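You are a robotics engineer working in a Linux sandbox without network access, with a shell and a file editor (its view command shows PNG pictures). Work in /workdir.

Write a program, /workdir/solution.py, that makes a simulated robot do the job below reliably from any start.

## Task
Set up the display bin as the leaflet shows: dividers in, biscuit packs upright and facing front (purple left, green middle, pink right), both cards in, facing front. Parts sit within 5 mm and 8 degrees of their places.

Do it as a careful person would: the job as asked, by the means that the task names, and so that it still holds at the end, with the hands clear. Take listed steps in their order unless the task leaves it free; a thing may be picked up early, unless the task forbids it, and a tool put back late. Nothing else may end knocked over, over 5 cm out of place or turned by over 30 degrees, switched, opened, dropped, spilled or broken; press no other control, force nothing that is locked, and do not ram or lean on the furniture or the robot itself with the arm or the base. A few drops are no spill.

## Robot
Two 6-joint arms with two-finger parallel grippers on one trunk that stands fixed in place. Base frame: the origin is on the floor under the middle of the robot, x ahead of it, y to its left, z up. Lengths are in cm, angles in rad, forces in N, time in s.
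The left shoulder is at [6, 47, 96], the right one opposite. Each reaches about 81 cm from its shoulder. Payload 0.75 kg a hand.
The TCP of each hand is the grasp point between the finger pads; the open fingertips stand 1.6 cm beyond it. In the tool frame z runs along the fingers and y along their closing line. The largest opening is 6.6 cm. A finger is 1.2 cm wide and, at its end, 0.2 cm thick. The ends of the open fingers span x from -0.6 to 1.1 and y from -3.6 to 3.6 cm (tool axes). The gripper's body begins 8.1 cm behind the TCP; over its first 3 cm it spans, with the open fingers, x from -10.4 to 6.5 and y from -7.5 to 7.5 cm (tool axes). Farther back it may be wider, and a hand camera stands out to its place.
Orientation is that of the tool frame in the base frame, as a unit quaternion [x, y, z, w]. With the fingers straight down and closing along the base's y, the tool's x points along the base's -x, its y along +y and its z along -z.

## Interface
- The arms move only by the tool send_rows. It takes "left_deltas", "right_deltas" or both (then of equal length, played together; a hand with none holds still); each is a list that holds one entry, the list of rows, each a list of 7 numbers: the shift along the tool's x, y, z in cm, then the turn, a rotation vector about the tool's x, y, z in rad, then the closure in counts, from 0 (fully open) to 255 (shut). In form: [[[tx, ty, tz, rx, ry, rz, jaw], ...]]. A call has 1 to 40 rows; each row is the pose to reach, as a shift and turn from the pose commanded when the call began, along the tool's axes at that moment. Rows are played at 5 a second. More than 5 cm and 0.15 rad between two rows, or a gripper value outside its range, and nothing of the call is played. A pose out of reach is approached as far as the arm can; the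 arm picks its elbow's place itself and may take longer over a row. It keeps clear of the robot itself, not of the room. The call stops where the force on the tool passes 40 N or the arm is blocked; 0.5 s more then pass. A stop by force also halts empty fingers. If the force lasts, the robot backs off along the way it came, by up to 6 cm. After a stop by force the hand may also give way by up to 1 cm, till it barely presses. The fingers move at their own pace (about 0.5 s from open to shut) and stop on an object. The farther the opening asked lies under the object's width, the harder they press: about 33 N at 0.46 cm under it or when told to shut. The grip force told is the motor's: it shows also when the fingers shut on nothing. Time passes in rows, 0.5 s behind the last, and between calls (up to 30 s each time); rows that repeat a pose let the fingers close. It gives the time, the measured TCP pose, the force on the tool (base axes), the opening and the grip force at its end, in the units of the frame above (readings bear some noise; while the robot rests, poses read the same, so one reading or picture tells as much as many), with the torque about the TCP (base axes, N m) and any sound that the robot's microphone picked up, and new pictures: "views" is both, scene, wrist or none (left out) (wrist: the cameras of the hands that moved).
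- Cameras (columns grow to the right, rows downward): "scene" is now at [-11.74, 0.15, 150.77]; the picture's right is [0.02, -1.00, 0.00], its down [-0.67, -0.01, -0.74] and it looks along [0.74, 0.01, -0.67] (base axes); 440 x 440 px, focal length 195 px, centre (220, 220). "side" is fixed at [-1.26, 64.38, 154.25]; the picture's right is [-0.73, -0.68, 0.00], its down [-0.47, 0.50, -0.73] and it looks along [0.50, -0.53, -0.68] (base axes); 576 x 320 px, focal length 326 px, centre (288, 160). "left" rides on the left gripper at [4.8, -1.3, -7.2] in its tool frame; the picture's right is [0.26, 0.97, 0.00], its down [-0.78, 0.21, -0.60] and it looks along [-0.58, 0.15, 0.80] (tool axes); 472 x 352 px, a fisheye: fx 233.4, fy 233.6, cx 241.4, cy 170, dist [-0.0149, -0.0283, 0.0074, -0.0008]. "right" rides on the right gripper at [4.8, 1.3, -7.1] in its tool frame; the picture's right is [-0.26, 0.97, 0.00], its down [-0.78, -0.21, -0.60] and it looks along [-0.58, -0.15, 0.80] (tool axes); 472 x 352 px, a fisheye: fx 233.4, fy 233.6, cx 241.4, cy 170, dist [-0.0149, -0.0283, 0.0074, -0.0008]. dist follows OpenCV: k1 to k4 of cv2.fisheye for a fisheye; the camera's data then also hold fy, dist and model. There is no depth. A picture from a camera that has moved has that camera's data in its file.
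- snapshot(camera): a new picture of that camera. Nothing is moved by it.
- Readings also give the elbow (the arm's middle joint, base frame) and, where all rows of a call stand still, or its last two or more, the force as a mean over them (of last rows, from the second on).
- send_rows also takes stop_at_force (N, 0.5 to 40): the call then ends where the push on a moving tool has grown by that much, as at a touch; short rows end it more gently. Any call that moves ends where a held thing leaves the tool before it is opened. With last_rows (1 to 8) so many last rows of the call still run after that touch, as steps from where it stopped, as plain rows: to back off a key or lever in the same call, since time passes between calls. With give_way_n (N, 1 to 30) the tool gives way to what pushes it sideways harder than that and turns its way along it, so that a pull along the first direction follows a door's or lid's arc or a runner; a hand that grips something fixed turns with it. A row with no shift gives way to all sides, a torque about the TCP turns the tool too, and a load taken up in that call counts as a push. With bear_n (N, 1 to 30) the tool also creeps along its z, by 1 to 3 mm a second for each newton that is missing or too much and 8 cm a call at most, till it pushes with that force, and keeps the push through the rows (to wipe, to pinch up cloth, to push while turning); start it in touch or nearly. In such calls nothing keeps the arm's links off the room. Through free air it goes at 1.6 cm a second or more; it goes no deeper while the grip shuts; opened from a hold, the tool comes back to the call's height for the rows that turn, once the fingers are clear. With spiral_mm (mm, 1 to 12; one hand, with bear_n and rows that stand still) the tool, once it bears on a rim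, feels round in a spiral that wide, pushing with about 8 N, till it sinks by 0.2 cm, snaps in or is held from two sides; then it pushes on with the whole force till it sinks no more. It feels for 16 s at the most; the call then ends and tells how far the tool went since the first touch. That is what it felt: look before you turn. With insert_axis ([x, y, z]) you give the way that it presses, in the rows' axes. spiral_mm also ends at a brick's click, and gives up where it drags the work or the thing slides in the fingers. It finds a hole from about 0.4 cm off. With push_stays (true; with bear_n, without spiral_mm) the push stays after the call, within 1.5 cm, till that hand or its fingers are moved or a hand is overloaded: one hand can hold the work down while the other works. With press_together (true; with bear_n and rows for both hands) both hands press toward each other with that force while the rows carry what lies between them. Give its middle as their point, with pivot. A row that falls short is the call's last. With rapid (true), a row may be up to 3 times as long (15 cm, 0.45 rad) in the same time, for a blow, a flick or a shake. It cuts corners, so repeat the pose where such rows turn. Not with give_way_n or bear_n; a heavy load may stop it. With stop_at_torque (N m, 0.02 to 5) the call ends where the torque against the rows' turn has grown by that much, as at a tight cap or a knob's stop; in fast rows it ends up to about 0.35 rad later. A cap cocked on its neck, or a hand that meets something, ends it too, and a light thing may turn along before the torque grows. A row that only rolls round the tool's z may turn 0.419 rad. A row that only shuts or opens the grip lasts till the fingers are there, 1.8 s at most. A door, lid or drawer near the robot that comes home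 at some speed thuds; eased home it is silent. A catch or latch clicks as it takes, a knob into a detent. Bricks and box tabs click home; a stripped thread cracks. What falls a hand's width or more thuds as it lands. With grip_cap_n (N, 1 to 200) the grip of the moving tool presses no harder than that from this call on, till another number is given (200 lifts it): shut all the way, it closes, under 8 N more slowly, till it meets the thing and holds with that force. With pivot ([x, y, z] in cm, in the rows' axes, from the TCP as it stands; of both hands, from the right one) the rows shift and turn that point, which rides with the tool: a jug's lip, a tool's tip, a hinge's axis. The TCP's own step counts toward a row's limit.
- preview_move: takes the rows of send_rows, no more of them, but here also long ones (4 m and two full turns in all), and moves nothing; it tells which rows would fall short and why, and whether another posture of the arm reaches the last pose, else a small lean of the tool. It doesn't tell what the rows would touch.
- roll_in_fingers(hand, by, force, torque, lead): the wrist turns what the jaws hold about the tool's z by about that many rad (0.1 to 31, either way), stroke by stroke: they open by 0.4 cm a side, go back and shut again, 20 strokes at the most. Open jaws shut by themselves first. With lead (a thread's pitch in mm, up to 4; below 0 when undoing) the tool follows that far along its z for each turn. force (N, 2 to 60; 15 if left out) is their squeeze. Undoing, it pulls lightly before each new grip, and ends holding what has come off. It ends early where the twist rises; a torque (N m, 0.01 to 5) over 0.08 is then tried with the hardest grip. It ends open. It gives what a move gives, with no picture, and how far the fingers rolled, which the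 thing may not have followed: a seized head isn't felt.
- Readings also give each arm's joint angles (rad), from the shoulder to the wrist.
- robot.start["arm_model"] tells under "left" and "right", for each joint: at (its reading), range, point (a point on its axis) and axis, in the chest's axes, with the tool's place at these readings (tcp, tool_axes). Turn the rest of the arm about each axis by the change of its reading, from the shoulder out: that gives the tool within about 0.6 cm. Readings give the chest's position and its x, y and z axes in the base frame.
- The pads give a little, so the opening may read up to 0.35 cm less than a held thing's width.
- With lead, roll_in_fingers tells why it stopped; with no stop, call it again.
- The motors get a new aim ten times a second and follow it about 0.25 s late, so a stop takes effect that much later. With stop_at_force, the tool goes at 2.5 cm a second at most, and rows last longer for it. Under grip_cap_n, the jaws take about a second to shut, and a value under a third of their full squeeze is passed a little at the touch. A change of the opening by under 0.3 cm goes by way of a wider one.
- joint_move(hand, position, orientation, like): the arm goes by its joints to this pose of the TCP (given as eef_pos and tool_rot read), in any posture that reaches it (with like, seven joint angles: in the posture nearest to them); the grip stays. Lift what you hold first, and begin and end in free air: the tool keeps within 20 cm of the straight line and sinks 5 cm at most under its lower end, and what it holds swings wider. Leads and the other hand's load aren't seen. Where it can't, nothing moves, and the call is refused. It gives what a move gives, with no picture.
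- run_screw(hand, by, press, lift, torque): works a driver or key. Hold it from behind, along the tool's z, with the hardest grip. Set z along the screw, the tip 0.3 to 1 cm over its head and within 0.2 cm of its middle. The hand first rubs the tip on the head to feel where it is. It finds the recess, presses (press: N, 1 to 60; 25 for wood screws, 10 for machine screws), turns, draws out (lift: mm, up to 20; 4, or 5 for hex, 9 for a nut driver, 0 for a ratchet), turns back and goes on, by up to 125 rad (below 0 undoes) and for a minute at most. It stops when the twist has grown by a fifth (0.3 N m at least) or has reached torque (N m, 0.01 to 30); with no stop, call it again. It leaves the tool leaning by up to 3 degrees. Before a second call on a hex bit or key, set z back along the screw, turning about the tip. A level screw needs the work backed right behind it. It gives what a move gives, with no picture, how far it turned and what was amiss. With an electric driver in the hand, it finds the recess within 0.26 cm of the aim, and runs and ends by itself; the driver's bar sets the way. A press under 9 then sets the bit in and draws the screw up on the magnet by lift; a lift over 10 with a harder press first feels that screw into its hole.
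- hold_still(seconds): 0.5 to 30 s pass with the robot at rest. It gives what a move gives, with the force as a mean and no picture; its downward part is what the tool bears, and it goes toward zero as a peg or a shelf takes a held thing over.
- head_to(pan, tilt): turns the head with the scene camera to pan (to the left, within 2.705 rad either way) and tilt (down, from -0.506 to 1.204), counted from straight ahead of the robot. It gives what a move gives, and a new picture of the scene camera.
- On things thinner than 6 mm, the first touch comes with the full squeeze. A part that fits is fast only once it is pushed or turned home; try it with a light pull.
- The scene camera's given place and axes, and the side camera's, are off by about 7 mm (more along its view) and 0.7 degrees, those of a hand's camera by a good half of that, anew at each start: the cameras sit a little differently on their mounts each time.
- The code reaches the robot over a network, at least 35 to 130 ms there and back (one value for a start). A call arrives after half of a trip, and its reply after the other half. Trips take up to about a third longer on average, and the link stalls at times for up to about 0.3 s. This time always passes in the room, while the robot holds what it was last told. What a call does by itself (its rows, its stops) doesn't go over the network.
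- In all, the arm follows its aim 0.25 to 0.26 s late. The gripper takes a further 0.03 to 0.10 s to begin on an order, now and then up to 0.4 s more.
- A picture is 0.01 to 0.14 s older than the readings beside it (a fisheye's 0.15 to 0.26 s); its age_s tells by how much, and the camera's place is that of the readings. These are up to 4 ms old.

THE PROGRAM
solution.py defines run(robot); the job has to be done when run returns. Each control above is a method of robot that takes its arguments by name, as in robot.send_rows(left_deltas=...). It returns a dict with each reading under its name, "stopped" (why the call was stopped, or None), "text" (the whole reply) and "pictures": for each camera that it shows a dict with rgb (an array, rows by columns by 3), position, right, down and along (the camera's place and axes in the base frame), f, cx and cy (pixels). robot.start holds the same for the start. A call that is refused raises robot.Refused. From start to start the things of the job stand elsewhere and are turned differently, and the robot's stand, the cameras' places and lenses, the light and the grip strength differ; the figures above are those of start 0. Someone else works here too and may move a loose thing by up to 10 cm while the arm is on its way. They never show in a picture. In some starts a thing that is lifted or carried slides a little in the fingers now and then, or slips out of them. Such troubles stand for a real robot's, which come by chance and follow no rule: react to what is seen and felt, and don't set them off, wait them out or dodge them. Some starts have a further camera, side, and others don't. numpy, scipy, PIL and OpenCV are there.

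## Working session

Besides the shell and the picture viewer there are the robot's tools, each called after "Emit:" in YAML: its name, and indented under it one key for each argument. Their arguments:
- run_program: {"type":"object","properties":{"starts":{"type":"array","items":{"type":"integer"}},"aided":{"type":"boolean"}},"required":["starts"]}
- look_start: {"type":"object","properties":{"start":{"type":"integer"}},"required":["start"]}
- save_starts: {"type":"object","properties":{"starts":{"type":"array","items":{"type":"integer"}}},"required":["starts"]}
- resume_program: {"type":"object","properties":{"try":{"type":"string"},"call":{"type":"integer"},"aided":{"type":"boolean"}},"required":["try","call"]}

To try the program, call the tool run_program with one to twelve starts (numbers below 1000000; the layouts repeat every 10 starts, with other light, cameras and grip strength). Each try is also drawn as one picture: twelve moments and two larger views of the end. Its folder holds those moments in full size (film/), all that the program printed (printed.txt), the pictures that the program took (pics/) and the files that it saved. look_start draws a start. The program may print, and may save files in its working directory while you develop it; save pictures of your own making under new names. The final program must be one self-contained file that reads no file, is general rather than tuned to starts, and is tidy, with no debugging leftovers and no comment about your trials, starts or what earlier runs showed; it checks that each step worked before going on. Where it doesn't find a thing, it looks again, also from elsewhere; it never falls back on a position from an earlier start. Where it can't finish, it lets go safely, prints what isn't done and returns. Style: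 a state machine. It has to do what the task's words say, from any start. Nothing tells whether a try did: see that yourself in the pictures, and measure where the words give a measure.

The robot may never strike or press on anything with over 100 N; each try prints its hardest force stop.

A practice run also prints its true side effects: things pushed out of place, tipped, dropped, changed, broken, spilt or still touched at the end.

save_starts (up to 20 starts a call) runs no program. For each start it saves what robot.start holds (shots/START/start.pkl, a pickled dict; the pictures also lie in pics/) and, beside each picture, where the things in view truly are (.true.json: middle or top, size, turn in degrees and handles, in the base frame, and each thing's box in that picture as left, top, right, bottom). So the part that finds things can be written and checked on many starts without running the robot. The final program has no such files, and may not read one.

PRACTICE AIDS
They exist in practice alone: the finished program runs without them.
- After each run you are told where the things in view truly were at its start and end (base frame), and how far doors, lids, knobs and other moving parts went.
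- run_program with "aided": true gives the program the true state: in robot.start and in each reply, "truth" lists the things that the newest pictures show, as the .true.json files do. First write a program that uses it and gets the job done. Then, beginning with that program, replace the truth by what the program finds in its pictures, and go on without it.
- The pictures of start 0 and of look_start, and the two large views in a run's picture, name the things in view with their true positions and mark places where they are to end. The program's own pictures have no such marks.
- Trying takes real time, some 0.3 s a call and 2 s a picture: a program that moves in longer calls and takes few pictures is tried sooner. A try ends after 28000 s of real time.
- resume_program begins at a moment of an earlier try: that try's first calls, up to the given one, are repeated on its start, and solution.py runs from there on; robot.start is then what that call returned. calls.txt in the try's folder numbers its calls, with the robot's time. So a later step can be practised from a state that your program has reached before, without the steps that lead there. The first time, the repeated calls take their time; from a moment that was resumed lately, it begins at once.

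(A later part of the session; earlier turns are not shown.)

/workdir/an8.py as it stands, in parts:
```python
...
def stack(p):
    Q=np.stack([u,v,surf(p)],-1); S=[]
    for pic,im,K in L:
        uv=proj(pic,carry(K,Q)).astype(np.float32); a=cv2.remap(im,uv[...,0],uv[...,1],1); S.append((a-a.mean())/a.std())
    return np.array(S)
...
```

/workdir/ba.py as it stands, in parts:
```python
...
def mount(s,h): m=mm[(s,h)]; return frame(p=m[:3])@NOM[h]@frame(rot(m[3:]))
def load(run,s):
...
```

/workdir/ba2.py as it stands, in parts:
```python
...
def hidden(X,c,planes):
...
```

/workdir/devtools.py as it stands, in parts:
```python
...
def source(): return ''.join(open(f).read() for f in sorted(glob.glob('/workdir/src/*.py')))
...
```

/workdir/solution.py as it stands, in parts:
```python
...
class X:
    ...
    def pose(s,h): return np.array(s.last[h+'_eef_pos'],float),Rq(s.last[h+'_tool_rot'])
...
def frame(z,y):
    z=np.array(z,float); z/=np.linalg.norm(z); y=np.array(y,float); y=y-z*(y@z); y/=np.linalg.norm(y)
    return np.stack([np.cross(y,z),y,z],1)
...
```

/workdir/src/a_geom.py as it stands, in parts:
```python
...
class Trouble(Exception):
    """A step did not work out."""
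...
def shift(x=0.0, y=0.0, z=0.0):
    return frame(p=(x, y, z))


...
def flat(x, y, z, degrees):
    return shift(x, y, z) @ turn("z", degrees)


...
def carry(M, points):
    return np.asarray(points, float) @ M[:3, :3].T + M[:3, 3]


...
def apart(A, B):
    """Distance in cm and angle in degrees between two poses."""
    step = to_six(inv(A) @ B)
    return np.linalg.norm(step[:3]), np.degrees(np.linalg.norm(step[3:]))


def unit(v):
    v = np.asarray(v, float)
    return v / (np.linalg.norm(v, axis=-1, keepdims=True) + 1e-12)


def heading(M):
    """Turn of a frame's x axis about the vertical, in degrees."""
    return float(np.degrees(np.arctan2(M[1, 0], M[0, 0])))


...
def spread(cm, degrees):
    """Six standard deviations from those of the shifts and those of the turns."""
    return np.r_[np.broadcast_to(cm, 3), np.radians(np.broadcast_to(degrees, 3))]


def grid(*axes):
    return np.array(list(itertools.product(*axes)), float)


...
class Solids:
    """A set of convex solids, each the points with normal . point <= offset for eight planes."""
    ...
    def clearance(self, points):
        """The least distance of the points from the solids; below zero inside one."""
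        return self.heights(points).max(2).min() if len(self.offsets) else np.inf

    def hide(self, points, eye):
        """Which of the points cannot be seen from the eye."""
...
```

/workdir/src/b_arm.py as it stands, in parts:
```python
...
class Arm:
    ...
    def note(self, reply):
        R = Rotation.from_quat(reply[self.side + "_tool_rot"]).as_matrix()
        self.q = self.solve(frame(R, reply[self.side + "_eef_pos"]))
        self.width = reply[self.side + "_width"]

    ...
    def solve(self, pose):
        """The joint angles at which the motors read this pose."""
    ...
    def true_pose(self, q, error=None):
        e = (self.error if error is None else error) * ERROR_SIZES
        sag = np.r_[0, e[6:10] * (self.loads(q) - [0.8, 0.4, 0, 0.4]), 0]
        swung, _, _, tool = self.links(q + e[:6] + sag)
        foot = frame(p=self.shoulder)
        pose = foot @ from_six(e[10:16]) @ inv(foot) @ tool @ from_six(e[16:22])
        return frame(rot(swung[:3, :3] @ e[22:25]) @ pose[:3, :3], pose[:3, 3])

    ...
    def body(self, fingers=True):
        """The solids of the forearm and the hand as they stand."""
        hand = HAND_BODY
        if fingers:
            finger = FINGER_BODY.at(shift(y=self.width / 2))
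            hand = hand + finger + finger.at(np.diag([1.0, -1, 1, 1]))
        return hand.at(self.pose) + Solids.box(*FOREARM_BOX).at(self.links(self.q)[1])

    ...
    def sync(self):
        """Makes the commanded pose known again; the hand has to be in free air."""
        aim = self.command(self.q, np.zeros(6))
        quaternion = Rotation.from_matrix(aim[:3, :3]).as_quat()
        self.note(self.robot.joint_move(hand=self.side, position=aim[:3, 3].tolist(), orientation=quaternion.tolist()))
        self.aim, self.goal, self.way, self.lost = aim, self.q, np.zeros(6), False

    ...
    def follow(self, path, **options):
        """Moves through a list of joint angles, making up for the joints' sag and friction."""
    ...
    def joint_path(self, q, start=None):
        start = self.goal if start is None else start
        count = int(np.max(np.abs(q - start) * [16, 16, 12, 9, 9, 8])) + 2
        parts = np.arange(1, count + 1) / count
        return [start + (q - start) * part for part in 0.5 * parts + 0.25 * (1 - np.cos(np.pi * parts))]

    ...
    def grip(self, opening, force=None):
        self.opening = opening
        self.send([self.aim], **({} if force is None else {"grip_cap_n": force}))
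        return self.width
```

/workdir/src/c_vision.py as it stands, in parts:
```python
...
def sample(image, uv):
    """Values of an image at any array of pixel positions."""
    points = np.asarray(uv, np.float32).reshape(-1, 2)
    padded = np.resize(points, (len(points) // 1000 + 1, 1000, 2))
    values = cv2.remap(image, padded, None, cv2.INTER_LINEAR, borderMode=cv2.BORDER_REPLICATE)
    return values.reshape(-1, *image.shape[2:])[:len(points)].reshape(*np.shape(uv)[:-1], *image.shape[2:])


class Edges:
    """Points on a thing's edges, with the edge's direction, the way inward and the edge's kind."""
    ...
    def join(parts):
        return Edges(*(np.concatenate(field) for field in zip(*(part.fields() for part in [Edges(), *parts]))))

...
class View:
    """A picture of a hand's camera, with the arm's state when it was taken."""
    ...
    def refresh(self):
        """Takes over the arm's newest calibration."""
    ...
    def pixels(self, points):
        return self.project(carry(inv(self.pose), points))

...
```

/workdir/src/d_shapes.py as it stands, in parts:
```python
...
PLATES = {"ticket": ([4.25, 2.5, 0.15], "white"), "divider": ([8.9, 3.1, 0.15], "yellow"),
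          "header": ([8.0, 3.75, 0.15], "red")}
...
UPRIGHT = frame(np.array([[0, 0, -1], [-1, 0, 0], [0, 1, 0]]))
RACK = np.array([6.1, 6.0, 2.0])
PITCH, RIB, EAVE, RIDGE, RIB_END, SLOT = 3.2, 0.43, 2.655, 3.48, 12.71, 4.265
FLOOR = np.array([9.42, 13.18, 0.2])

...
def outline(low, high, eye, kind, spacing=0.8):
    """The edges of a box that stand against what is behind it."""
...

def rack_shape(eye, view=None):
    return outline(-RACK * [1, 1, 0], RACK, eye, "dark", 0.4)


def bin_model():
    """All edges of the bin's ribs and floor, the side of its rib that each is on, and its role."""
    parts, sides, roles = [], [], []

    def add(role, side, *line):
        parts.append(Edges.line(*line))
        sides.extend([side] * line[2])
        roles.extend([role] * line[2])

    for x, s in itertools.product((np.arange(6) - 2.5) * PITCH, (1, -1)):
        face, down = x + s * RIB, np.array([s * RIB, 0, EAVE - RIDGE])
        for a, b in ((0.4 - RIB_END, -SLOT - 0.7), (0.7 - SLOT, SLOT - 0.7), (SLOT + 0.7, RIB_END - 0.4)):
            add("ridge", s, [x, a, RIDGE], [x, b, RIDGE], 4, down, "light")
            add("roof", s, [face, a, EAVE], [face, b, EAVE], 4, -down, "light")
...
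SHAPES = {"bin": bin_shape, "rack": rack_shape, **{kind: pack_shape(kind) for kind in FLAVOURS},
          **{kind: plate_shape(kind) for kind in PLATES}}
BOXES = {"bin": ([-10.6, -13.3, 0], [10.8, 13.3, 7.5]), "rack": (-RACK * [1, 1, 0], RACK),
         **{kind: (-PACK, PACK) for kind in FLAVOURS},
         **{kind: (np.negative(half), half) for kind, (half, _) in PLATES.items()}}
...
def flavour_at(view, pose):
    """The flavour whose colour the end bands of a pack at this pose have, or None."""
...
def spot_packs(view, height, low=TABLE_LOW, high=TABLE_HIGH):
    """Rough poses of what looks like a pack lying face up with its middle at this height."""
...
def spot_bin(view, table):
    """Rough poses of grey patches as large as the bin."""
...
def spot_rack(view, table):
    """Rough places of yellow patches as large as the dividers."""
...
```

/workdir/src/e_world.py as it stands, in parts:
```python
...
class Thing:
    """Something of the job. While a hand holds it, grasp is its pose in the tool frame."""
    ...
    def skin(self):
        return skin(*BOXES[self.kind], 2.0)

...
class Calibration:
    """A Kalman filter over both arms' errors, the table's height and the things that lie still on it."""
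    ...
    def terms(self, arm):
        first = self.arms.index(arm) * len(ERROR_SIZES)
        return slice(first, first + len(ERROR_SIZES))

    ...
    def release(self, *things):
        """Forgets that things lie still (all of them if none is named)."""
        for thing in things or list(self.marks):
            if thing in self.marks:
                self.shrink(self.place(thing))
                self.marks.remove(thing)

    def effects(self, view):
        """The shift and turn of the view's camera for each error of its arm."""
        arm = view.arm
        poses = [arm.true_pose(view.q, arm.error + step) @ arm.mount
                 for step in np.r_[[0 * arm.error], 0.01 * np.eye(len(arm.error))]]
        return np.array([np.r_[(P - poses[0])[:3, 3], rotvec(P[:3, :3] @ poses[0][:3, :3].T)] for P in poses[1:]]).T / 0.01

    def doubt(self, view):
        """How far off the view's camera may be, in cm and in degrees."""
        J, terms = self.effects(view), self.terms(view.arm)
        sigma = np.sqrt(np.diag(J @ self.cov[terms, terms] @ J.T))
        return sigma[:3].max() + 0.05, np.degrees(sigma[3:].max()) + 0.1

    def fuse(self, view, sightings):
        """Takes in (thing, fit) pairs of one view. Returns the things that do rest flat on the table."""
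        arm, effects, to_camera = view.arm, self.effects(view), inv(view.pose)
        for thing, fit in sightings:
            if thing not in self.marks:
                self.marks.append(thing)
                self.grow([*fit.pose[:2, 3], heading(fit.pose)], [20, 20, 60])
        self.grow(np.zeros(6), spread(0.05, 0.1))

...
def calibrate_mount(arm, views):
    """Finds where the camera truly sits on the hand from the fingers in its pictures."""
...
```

```bash
cd /workdir; python - <<'E'
p='src/e_world.py'; s=open(p).read()
a=s.index('    def doubt(self, view):'); b=s.index('    def fuse(self')
s=s[:a]+'''    def doubt(self, view):
        """How far off the camera's height over the table and its tilt may be, in cm and in degrees."""
        J = np.zeros((6, len(self.mean)))
        J[:, self.terms(view.arm)], J[2, self.fixed - 1] = self.effects(view), -1
        sigma = np.sqrt(np.diag(J @ self.cov @ J.T))
        return sigma[2] + 0.1, np.degrees(sigma[3:5].max()) + 0.2

'''+s[b:]
open(p,'w').write(s)
p='src/d_shapes.py'; s=open(p).read()
s=s.replace('''def rack_shape(eye, view=None):
    return outline(-RACK * [1, 1, 0], RACK, eye, "dark", 0.4)
''','''def rack_shape(eye, view=None):
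    return outline(-RACK * [1, 1, 0], RACK, eye, "dark", 0.4)


def groove(index):
    """The pose, in the rack's frame, of the plate that stands in this groove."""
    return shift(3.0 * index - 4.5, 0, 0.5) @ UPRIGHT @ shift(y=PLATES[STOCK[index]][0][1])


def group_shape(members):
    """The shape of several things, given as (kind, pose), that may hide each other."""
    def shape(eye, view=None):
        solids = sum((Solids.box(*BOXES[kind]).at(pose) for kind, pose in members), Solids())
        edges = Edges.join([SHAPES[kind](carry(inv(pose), eye)).at(pose) for kind, pose in members])
        return edges[~solids.hide(edges.points, eye)]
    return shape
''')
s=s.replace('''RACK = np.array([6.1, 6.0, 2.0])
''','''RACK = np.array([6.1, 6.0, 2.0])
STOCK = ("ticket", "divider", "divider", "header")
''')
open(p,'w').write(s)
E
cat > src/f_room.py <<'E'
# ---------------------------------------------------------------- the room

TABLE = 74.0
# The robot's own platform, and the space behind the bin in which the leaflet stands.
FURNITURE = Solids.box([-60, -80, 0], [17.5, 80, 83.5]) + Solids.box([67, -19, 0], [100, 25, 100])
# Joint angles of the left arm; the right arm takes their mirror image.
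HOME = (-0.1, -0.25, 2.0, 0.0, 1.25, 0.0)
SURVEY = ((-0.02, 0.45, 1.33, -0.02, 0.66, -2.36), (-0.1, 0.61, 1.02, -0.35, 1.16, -1.65),
          (-0.23, 0.1, 1.94, -0.69, 0.73, -1.63), (-0.67, 0.58, 1.12, -0.54, 1.6, -0.6),
          (-0.36, 0.12, 1.77, -0.02, 1.72, 0.7), (-0.6, 0.33, 1.65, 0.47, 1.6, 1.39),
          (-0.25, 0.68, 0.94, 0.65, 1.33, 2.21), (-0.51, 0.22, 1.73, 0.6, 0.75, 2.25))
# The line of sight, in the tool frame, that runs through the free part of a hand's picture.
SIGHT = unit([-0.2, 0, 1])


def posture(arm, joints):
    return np.multiply(joints, [arm.sign, 1, 1, arm.sign, 1, arm.sign])


def effort(q, start):
    return float(np.linalg.norm((q - start) * [2, 2, 1.5, 0.7, 0.7, 0.5]))


class Room:
    """Where everything is, and how the arms get about and look at it."""

    def __init__(self, robot):
        self.robot = robot
        self.arms = self.left, self.right = [Arm(robot, side) for side in ("left", "right")]
        self.calibration = Calibration(self.arms, TABLE)
        self.bin = self.rack = None
        self.packs, self.stock, self.placed = [], {}, {}

    @property
    def table(self):
        return self.calibration.table

    def other(self, arm):
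        return self.right if arm is self.left else self.left

    def things(self):
        everything = [self.bin, self.rack, *self.packs, *self.stock.values(), *self.placed.values()]
        return [thing for thing in everything if thing]

    def obstacles(self, arm, without=()):
        other = self.other(arm)
        solids = FURNITURE + Solids.box([0, -150, 0], [200, 150, self.table])
        if other not in without:
            solids = solids + other.body()
        for thing in self.things():
            if thing not in without:
                solids = solids + thing.solids
        if other.held and other.held not in without:
            solids = solids + Solids.box(*BOXES[other.held.kind]).at(other.pose @ other.held.grasp)
        return solids

    def screens(self, arm, without=()):
        """What may stand between the arm's camera and the things on the table."""
        solids = self.other(arm).body()
        for thing in [*self.stock.values(), *self.placed.values()]:
            if thing not in without:
                solids = solids + thing.solids
        for hand in self.arms:
            if hand.held and hand.held not in without:
                solids = solids + Solids.box(*BOXES[hand.held.kind]).at(hand.pose @ hand.held.grasp)
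        return solids

    # ------------------------------------------------------------ getting about

    def route(self, arm, q, without=()):
        """A list of joint angles that leads to q well clear of everything, or None."""
        obstacles, home = self.obstacles(arm, without), posture(arm, HOME)
        ends = [(arm.skin(end), obstacles.clearance(arm.skin(end))) for end in (arm.goal, q)]

        def clear(point):
            points = arm.skin(point)
            near = min(room + 0.15 * np.linalg.norm(points - end, axis=1).max() for end, room in ends)
            return obstacles.clearance(points) > min(near, 2.5) - 0.3

        def lifted(end, by):
            return [end - [0, by, 0, 0, 0, 0]] if by else []

        for by_home, first, last in sorted(itertools.product((0, 1), (0, 0.15, 0.4), (0, 0.15, 0.4)), key=sum):
            stops = [arm.goal, *lifted(arm.goal, first), *[home] * by_home, *lifted(q, last), q]
            path = [point for a, b in zip(stops, stops[1:]) for point in arm.joint_path(b, a)]
            if all(map(clear, path)):
                return path
        return None

    def travel(self, arm, q, without=()):
        if arm.lost:
            arm.sync()
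        path, other = self.route(arm, q, without), self.other(arm)
        if path is None and not other.held and effort(other.goal, posture(other, HOME)) > 0.1:
            self.park(other)
            path = self.route(arm, q, without)
        if path is None:
            raise Trouble(f"the {arm.side} hand has no free way")
        if not arm.follow(path):
            raise Trouble(f"the {arm.side} hand was stopped on its way")

    def park(self, arm):
        home = posture(arm, HOME)
        if arm.lost:
            arm.sync()
        arm.follow(self.route(arm, home) or arm.joint_path(home))

    def viewpoints(self, arm, target, toward, distance, without=(), hidden=None):
        """Joint angles from which the camera looks at a target from about the given side, best first."""
        eye, found = arm.mount[:3, 3], []
        sight = unit(SIGHT - [0, eye[1] / distance, 0])
        base = np.stack([unit(np.cross([0, 1, 0], sight)), unit(np.cross(sight, np.cross([0, 1, 0], sight))), sight])
        toward = unit(toward)
        across = unit(np.cross([0.01, 0, 1], toward))
        for a, b in grid(*[np.arange(-2, 3) * 0.22] * 2):
            back = unit(toward + a * across + b * np.cross(toward, across))
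            down = unit(back * back[2] - [0.01, 0, 1])
            for roll in np.radians(np.arange(-180, 180, 30)):
                R = rot(back * roll) @ np.stack([down, np.cross(-back, down), -back], 1) @ base
                q = arm.solve(frame(R, target + distance * back - R @ eye)) - arm.error[:6] * ERROR_SIZES[:6]
                if (q > LOWEST + 0.05).all() and (q < HIGHEST - 0.05).all():
                    found.append((3 * np.hypot(a, b) + 0.3 * effort(q, arm.goal), q))
        obstacles = self.obstacles(arm, without)
        for _, q in sorted(found, key=lambda pair: pair[0]):
            camera = (arm.true_pose(q) @ arm.mount)[:3, 3]
            if obstacles.clearance(arm.skin(q)) > 2.0 and not (hidden and hidden(camera)):
                yield q

    def look(self, arm):
        arm.note(self.robot.hold_still(seconds=0.5))
        return View(arm, self.robot.snapshot(camera=arm.side)["pictures"][arm.side])

    def look_at(self, arm, target, toward, distance, hidden=None):
        """Moves the camera to see a target and takes a picture; None where the arm finds no place for that."""
        for q in itertools.islice(self.viewpoints(arm, target, toward, distance, hidden=hidden), 4):
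            if self.route(arm, q):
                self.travel(arm, q)
                return self.look(arm)
        return None

    # ------------------------------------------------------------ reading pictures

    def observe(self, view):
        """Updates what lies on the table, and the calibration, from one picture. Returns what was seen."""
        view.refresh()
        sightings = self.sight_packs(view)
        seen = self.calibration.fuse(view, sightings) if sightings else []
        for pack in list(self.packs):
            if pack in seen:
                pack.credit = min(pack.credit + 1, 2)
            elif self.should_show(view, pack) or pack.credit == 0:
                pack.credit -= 1
                if pack.credit <= 0:
                    self.forget(pack)
        fit = self.sight_bin(view)
        if fit:
            self.bin = self.bin or Thing("bin", fit.pose)
            seen += self.calibration.fuse(view, [(self.bin, fit)])
            self.follow_bin()
        return seen

    def forget(self, pack):
        self.calibration.release(pack)
        self.packs.remove(pack)

    def should_show(self, view, thing):
        corners = carry(thing.pose, grid([-4.5, 0, 4.5], [-3.5, 0, 3.5], [0.5]))
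        line = view.eye - thing.pose[:3, 3]
        screens = self.screens(view.arm) + (self.bin.solids if self.bin else Solids())
        return (np.linalg.norm(line) < 40 and unit(line)[2] > 0.6 and sample(view.free, view.pixels(corners)).min() > 0.99
                and not screens.hide(corners, view.eye).any())

    def sight_packs(self, view):
        cm, degrees = self.calibration.doubt(view)
        taken = sum((thing.solids for thing in (self.bin, self.rack) if thing), Solids())
        sightings = []
        for guess in spot_packs(view, self.table + 1.03):
            flavour = flavour_at(view, guess)
            if flavour is None or taken.clearance(guess[None, :3, 3]) < 1.5:
                continue
            off = cm + np.linalg.norm(guess[:3, 3] - view.eye) * np.radians(degrees) * 0.7
            fit = Fit(SHAPES[flavour], [view], guess, spread([1 + off, 1 + off, off], [degrees + 1, degrees + 1, 8]),
                      (5, 4, 3, 2.5))
            if fit.score < 0.72 or fit.count < 35:
                continue
            near = [pack for pack in self.packs if pack.kind == flavour and apart(pack.pose, fit.pose)[0] < 5]
            if not near:
                near = [Thing(flavour, fit.pose)]
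                self.packs += near
            if all(near[0] is not thing for thing, _ in sightings):
                sightings.append((near[0], fit))
        return sightings

    def sight_bin(self, view):
        still = self.bin in self.calibration.marks
        guesses = [self.bin.pose] if self.bin else spot_bin(view, self.table)[:1]
        if not guesses or np.linalg.norm(guesses[0][:3, 3] - view.eye) > 40:
            return None
        cm, degrees = self.calibration.doubt(view)
        sigma = spread([1.0, 1.0, cm + 0.2], [degrees + 0.2, degrees + 0.2, 4])
        starts = [(0, 0, 0)] if still else grid([-3.2, -1.6, 0, 1.6, 3.2], [-1.2, 1.2], [-3, 3])
        screens = self.screens(view.arm)
        fit = max((Fit(bin_shape, [view], guesses[0] @ flat(x, y, 0, angle), sigma, (10, 7, 5, 3, 2.5), screens)
                   for x, y, angle in starts), key=lambda fit: fit.hits)
        return fit if fit.score > 0.6 and fit.hits > (60 if still else 110) else None

    def follow_bin(self):
        """Moves what stands in the bin along with it."""

    def sight_rack(self, views):
        """Fits the rack, with the plates that are still in it, to pictures."""
        left = self.stock if self.rack else range(len(STOCK))
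        shape = group_shape([("rack", np.eye(4))] + [(STOCK[index], groove(index)) for index in left])
        guesses = [self.rack.pose] if self.rack else [guess for view in views for guess in spot_rack(view, self.table)]
        sigma = spread([2, 2, 0.2], [0.5, 0.5, 10])
        fits = [Fit(shape, views, guess @ flat(x, 0, 0, angle), sigma, (14, 10, 7, 5, 3, 3))
                for guess in guesses[:2] for x, angle in grid([-3, -1.5, 0, 1.5, 3], [-10, 0, 10])]
        fit = max(fits, key=lambda fit: fit.hits, default=None)
        if fit is None or fit.score < 0.45 or fit.hits < 30:
            return False
        self.rack = Thing("rack", flat(*fit.pose[:2, 3], self.table, heading(fit.pose)))
        self.stock = {index: Thing(STOCK[index], self.rack.pose @ groove(index)) for index in left}
        return True


E
cat > src/h_job.py <<'E'
# ---------------------------------------------------------------- the job


class Job:
    """The state machine. Each state is a method that returns the name of the next state."""

    def __init__(self, robot):
        self.room = Room(robot)
        self.state = "survey"

    def step(self):
        self.state = getattr(self, self.state)()

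    def survey(self):
        room = self.room
        for arm in room.arms:
            room.park(arm)
        for arm in room.arms:
            views = []
            room.travel(arm, posture(arm, SURVEY[0]))
            for opening in (1.2, 3.0, 4.8, WIDEST):
                arm.grip(opening)
                views.append(room.look(arm))
            if not calibrate_mount(arm, views):
                raise Trouble(f"the {arm.side} camera does not show the fingers")
            views = views[-1:]
            room.observe(views[0])
            for joints in SURVEY[1:]:
                room.travel(arm, posture(arm, joints))
                views.append(room.look(arm))
                room.observe(views[-1])
            if room.bin:
                for x, y, toward in ((-3, 3, (-0.7, 0.2, 1)), (0, 6, (0.1, 0.8, 1)), (0, 0, (-0.4, 0.4, 1))):
                    view = room.look_at(arm, carry(room.bin.pose, [x, y * arm.sign, 2]), np.multiply(toward, [1, arm.sign, 1]), 22)
                    if view:
                        room.observe(view)
            for view in views:
                view.refresh()
            showing = [view for view in views if spot_rack(view, room.table)]
            if showing and not room.rack:
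                room.sight_rack(showing[:3])
            room.park(arm)
        return None


def run(robot):
    job = Job(robot)
    while job.state:
        job.step()
E
cat > devtail.py <<'E'


# ================================================================ development wrapper
import io, os, pickle, sys, time, traceback, types
np.set_printoptions(precision=2, suppress=True, linewidth=190)
LOG = {"calls": [], "views": [], "fits": [], "notes": [], "base": 0, "parent": None}


class Recorder:
    def __init__(self, robot):
        self._r, self.start, self.Refused, self.count, self.time = robot, robot.start, robot.Refused, 0, 0

    def __getattr__(self, name):
        def call(**kw):
            self.count += 1
            try:
                reply = getattr(self._r, name)(**kw)
            except self.Refused as e:
                print("REFUSED", self.count, name, e)
                raise
            self.last = reply
            self.time = reply.get("time", self.time)
            LOG["calls"].append((self.count, name, kw, {k: v for k, v in reply.items() if k != "pictures"}))
            extra = [l for l in reply.get("text", "").split("\n") if any(w in l for w in ("sound", "reach", "heard", "thud", "click"))]
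            if reply.get("stopped") or extra:
                print("  [call %d]" % self.count, reply.get("stopped"), extra)
            return reply
        return call


class _P(pickle.Pickler):
    def persistent_id(self, o):
        if isinstance(o, Recorder): return "robot"
        if isinstance(o, type) and globals().get(o.__name__) is o and o.__module__ == Job.__module__: return o.__name__
        if isinstance(o, View): return "none"


def _load(path, robot):
    class U(pickle.Unpickler):
        def persistent_load(self, p): return robot if p == "robot" else None if p == "none" else globals()[p]
    return U(open(path, "rb")).load()


def snap(job):
    os.makedirs("snaps", exist_ok=True)
    R = job.room.robot
    with open("snaps/%04d_%s.pkl" % (R.count, job.state), "wb") as f: _P(f).dump((R.count, job))


_vi, _fi = View.__init__, Fit.__init__


def _view(self, arm, picture):
    _vi(self, arm, picture)
    self.number = arm.robot.count if isinstance(arm.robot, Recorder) else -1
    LOG["views"].append(dict(n=self.number, side=arm.side, q=arm.q, width=arm.width, mount=arm.mount, error=arm.error, pose=self.pose,
                             sum=int(np.asarray(picture["rgb"], np.int64).sum()), pic={k: v for k, v in picture.items() if k != "rgb"}))


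def _fit(self, shape, views, guess, sigma, reaches=(8, 5, 3, 2.5), screens=None, own=False):
    _fi(self, shape, views, guess, sigma, reaches, screens, own)
    name = next((k for k, v in SHAPES.items() if v is shape), "group")
    for v in views:
        if not own:
            uv = v.pixels(carry(self.pose, self.sight(shape, v, 2, screens, own)[0])).astype(np.float16) if self.score > 0.3 else None
            LOG["fits"].append(dict(n=getattr(v, "number", -1), kind=name, guess=guess, pose=self.pose, camera=v.pose, score=self.score,
                                    count=self.count, hits=self.hits, sigma=self.sigma, uv=uv))


def report(job):
    room = job.room
    print("table %.2f" % room.table, "offsets", [np.degrees(a.error[:6] * ERROR_SIZES[:6]).round(1) for a in room.arms])
    for t in (room.bin, room.rack):
        if t: print(t.kind, t.pose[:2, 3], "%.1f" % heading(t.pose))
    print(len(room.packs), "packs:", "; ".join("%s %.1f %.1f %.0f c%d" % (p.kind[:2], *p.pose[:2, 3], heading(p.pose), p.credit) for p in room.packs))


def run(robot):
    View.__init__, Fit.__init__ = _view, _fit
    R = Recorder(robot)
    t0 = time.time()
    job = None
    try:
        if RESUME:
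            R.count, job = _load(RESUME, R)
            LOG["base"], LOG["parent"] = R.count, RESUME
        else:
            LOG["start"] = {k: v for k, v in robot.start.items() if k != "pictures"}
            job = Job(R)
        if "experiment" in globals():
            experiment(job)
        else:
            while job.state and not (STOP and eval(STOP)):
                snap(job)
                if VERBOSE: print("==", R.count, job.state, "t=%.0f" % R.time)
                job.step()
    except Exception:
        traceback.print_exc(file=sys.stdout)
    if job:
        snap(job)
        if VERBOSE: report(job)
    print("calls", R.count, "pictures", len(LOG["views"]), "robot time", R.time, "real %.0f" % (time.time() - t0), "cpu %.0f" % time.process_time())
    pickle.dump(LOG, open("log.pkl", "wb"))
E
cat > build.py <<'E'
"""build.py [final] [resume=RUN:CALL] [exp=FILE] [stop=EXPR] [quiet]"""
import sys, glob
from devtools import source
opt=dict((a.split('=',1)+[1])[:2] for a in sys.argv[1:]); s=source()
if 'final' not in opt:
    res=None
    if 'resume' in opt:
        r,c=opt['resume'].split(':'); res=sorted(glob.glob(f'/workdir/runs/{r}*/snaps/{int(c):04d}_*.pkl'))[-1]; print(res)
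    s+=f'\nRESUME={res!r}\nSTOP={opt.get("stop")!r}\nVERBOSE={"quiet" not in opt}\n'+open('/workdir/devtail.py').read()
    if 'exp' in opt: s+='\n'+open(opt['exp']).read()
compile(s,'solution.py','exec'); open('/workdir/solution.py','w').write(s); print(len(s.split('\n')),'lines')
E
cat > fake.py <<'E'
"""dry run of solution.py against a kinematic stand-in (no pictures)"""
import pickle, numpy as np, sys, os
from scipy.spatial.transform import Rotation as Rot
class Fake:
    class Refused(Exception): pass
    def __init__(s,n=0):
        s.start=pickle.load(open(f'/workdir/shots/{n}/start.pkl','rb')); s.s={k:v for k,v in s.start.items() if k!='pictures'}; s.s['stopped']=None; s.s['text']=''
    def joint_move(s,hand,position,orientation): s.s[hand+'_eef_pos']=position; s.s[hand+'_tool_rot']=orientation; return dict(s.s)
    def send_rows(s,**k):
        for h in('left','right'):
            if h+'_deltas' in k:
                rows=np.array(k[h+'_deltas'][0]); r=rows[-1]; R=Rot.from_quat(s.s[h+'_tool_rot']); s.s['time']+=.2*len(rows)+.5
                assert np.linalg.norm(np.diff(np.r_[[np.zeros(7)],rows][:,:3],axis=0),axis=1).max()<5
                s.s[h+'_eef_pos']=np.array(s.s[h+'_eef_pos'])+R.apply(r[:3]); s.s[h+'_tool_rot']=(R*Rot.from_rotvec(r[3:6])).as_quat(); s.s[h+'_width']=6.6*(1-r[6]/255)
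        return dict(s.s)
    def hold_still(s,seconds): return dict(s.s)
    def snapshot(s,camera): return {'pictures':{camera:s.start['pictures'][camera]},'text':''}
if __name__=='__main__':
    os.makedirs('/tmp/fk',exist_ok=True); os.chdir('/tmp/fk'); g={'__name__':'solution'}; exec(compile(open('/workdir/solution.py').read(),'/workdir/solution.py','exec'),g)
    g['calibrate_mount']=lambda *a:True
    g['run'](Fake())
E
python build.py && time python fake.py
```

```text
1326 lines
== 0 survey t=0
table 73.86 offsets [array([ 0. ,  0. ,  0. , -1.2,  1.1, -0.5]), array([0., 0., 0., 0., 0., 0.])]
2 packs: pu 28.0 35.3 -161 c1; pu 61.5 27.9 76 c1
calls 78 pictures 22 robot time 80.80000000000004 real 2 cpu 3
real	0m2.798s
user	0m2.903s
sys	0m0.085s
```

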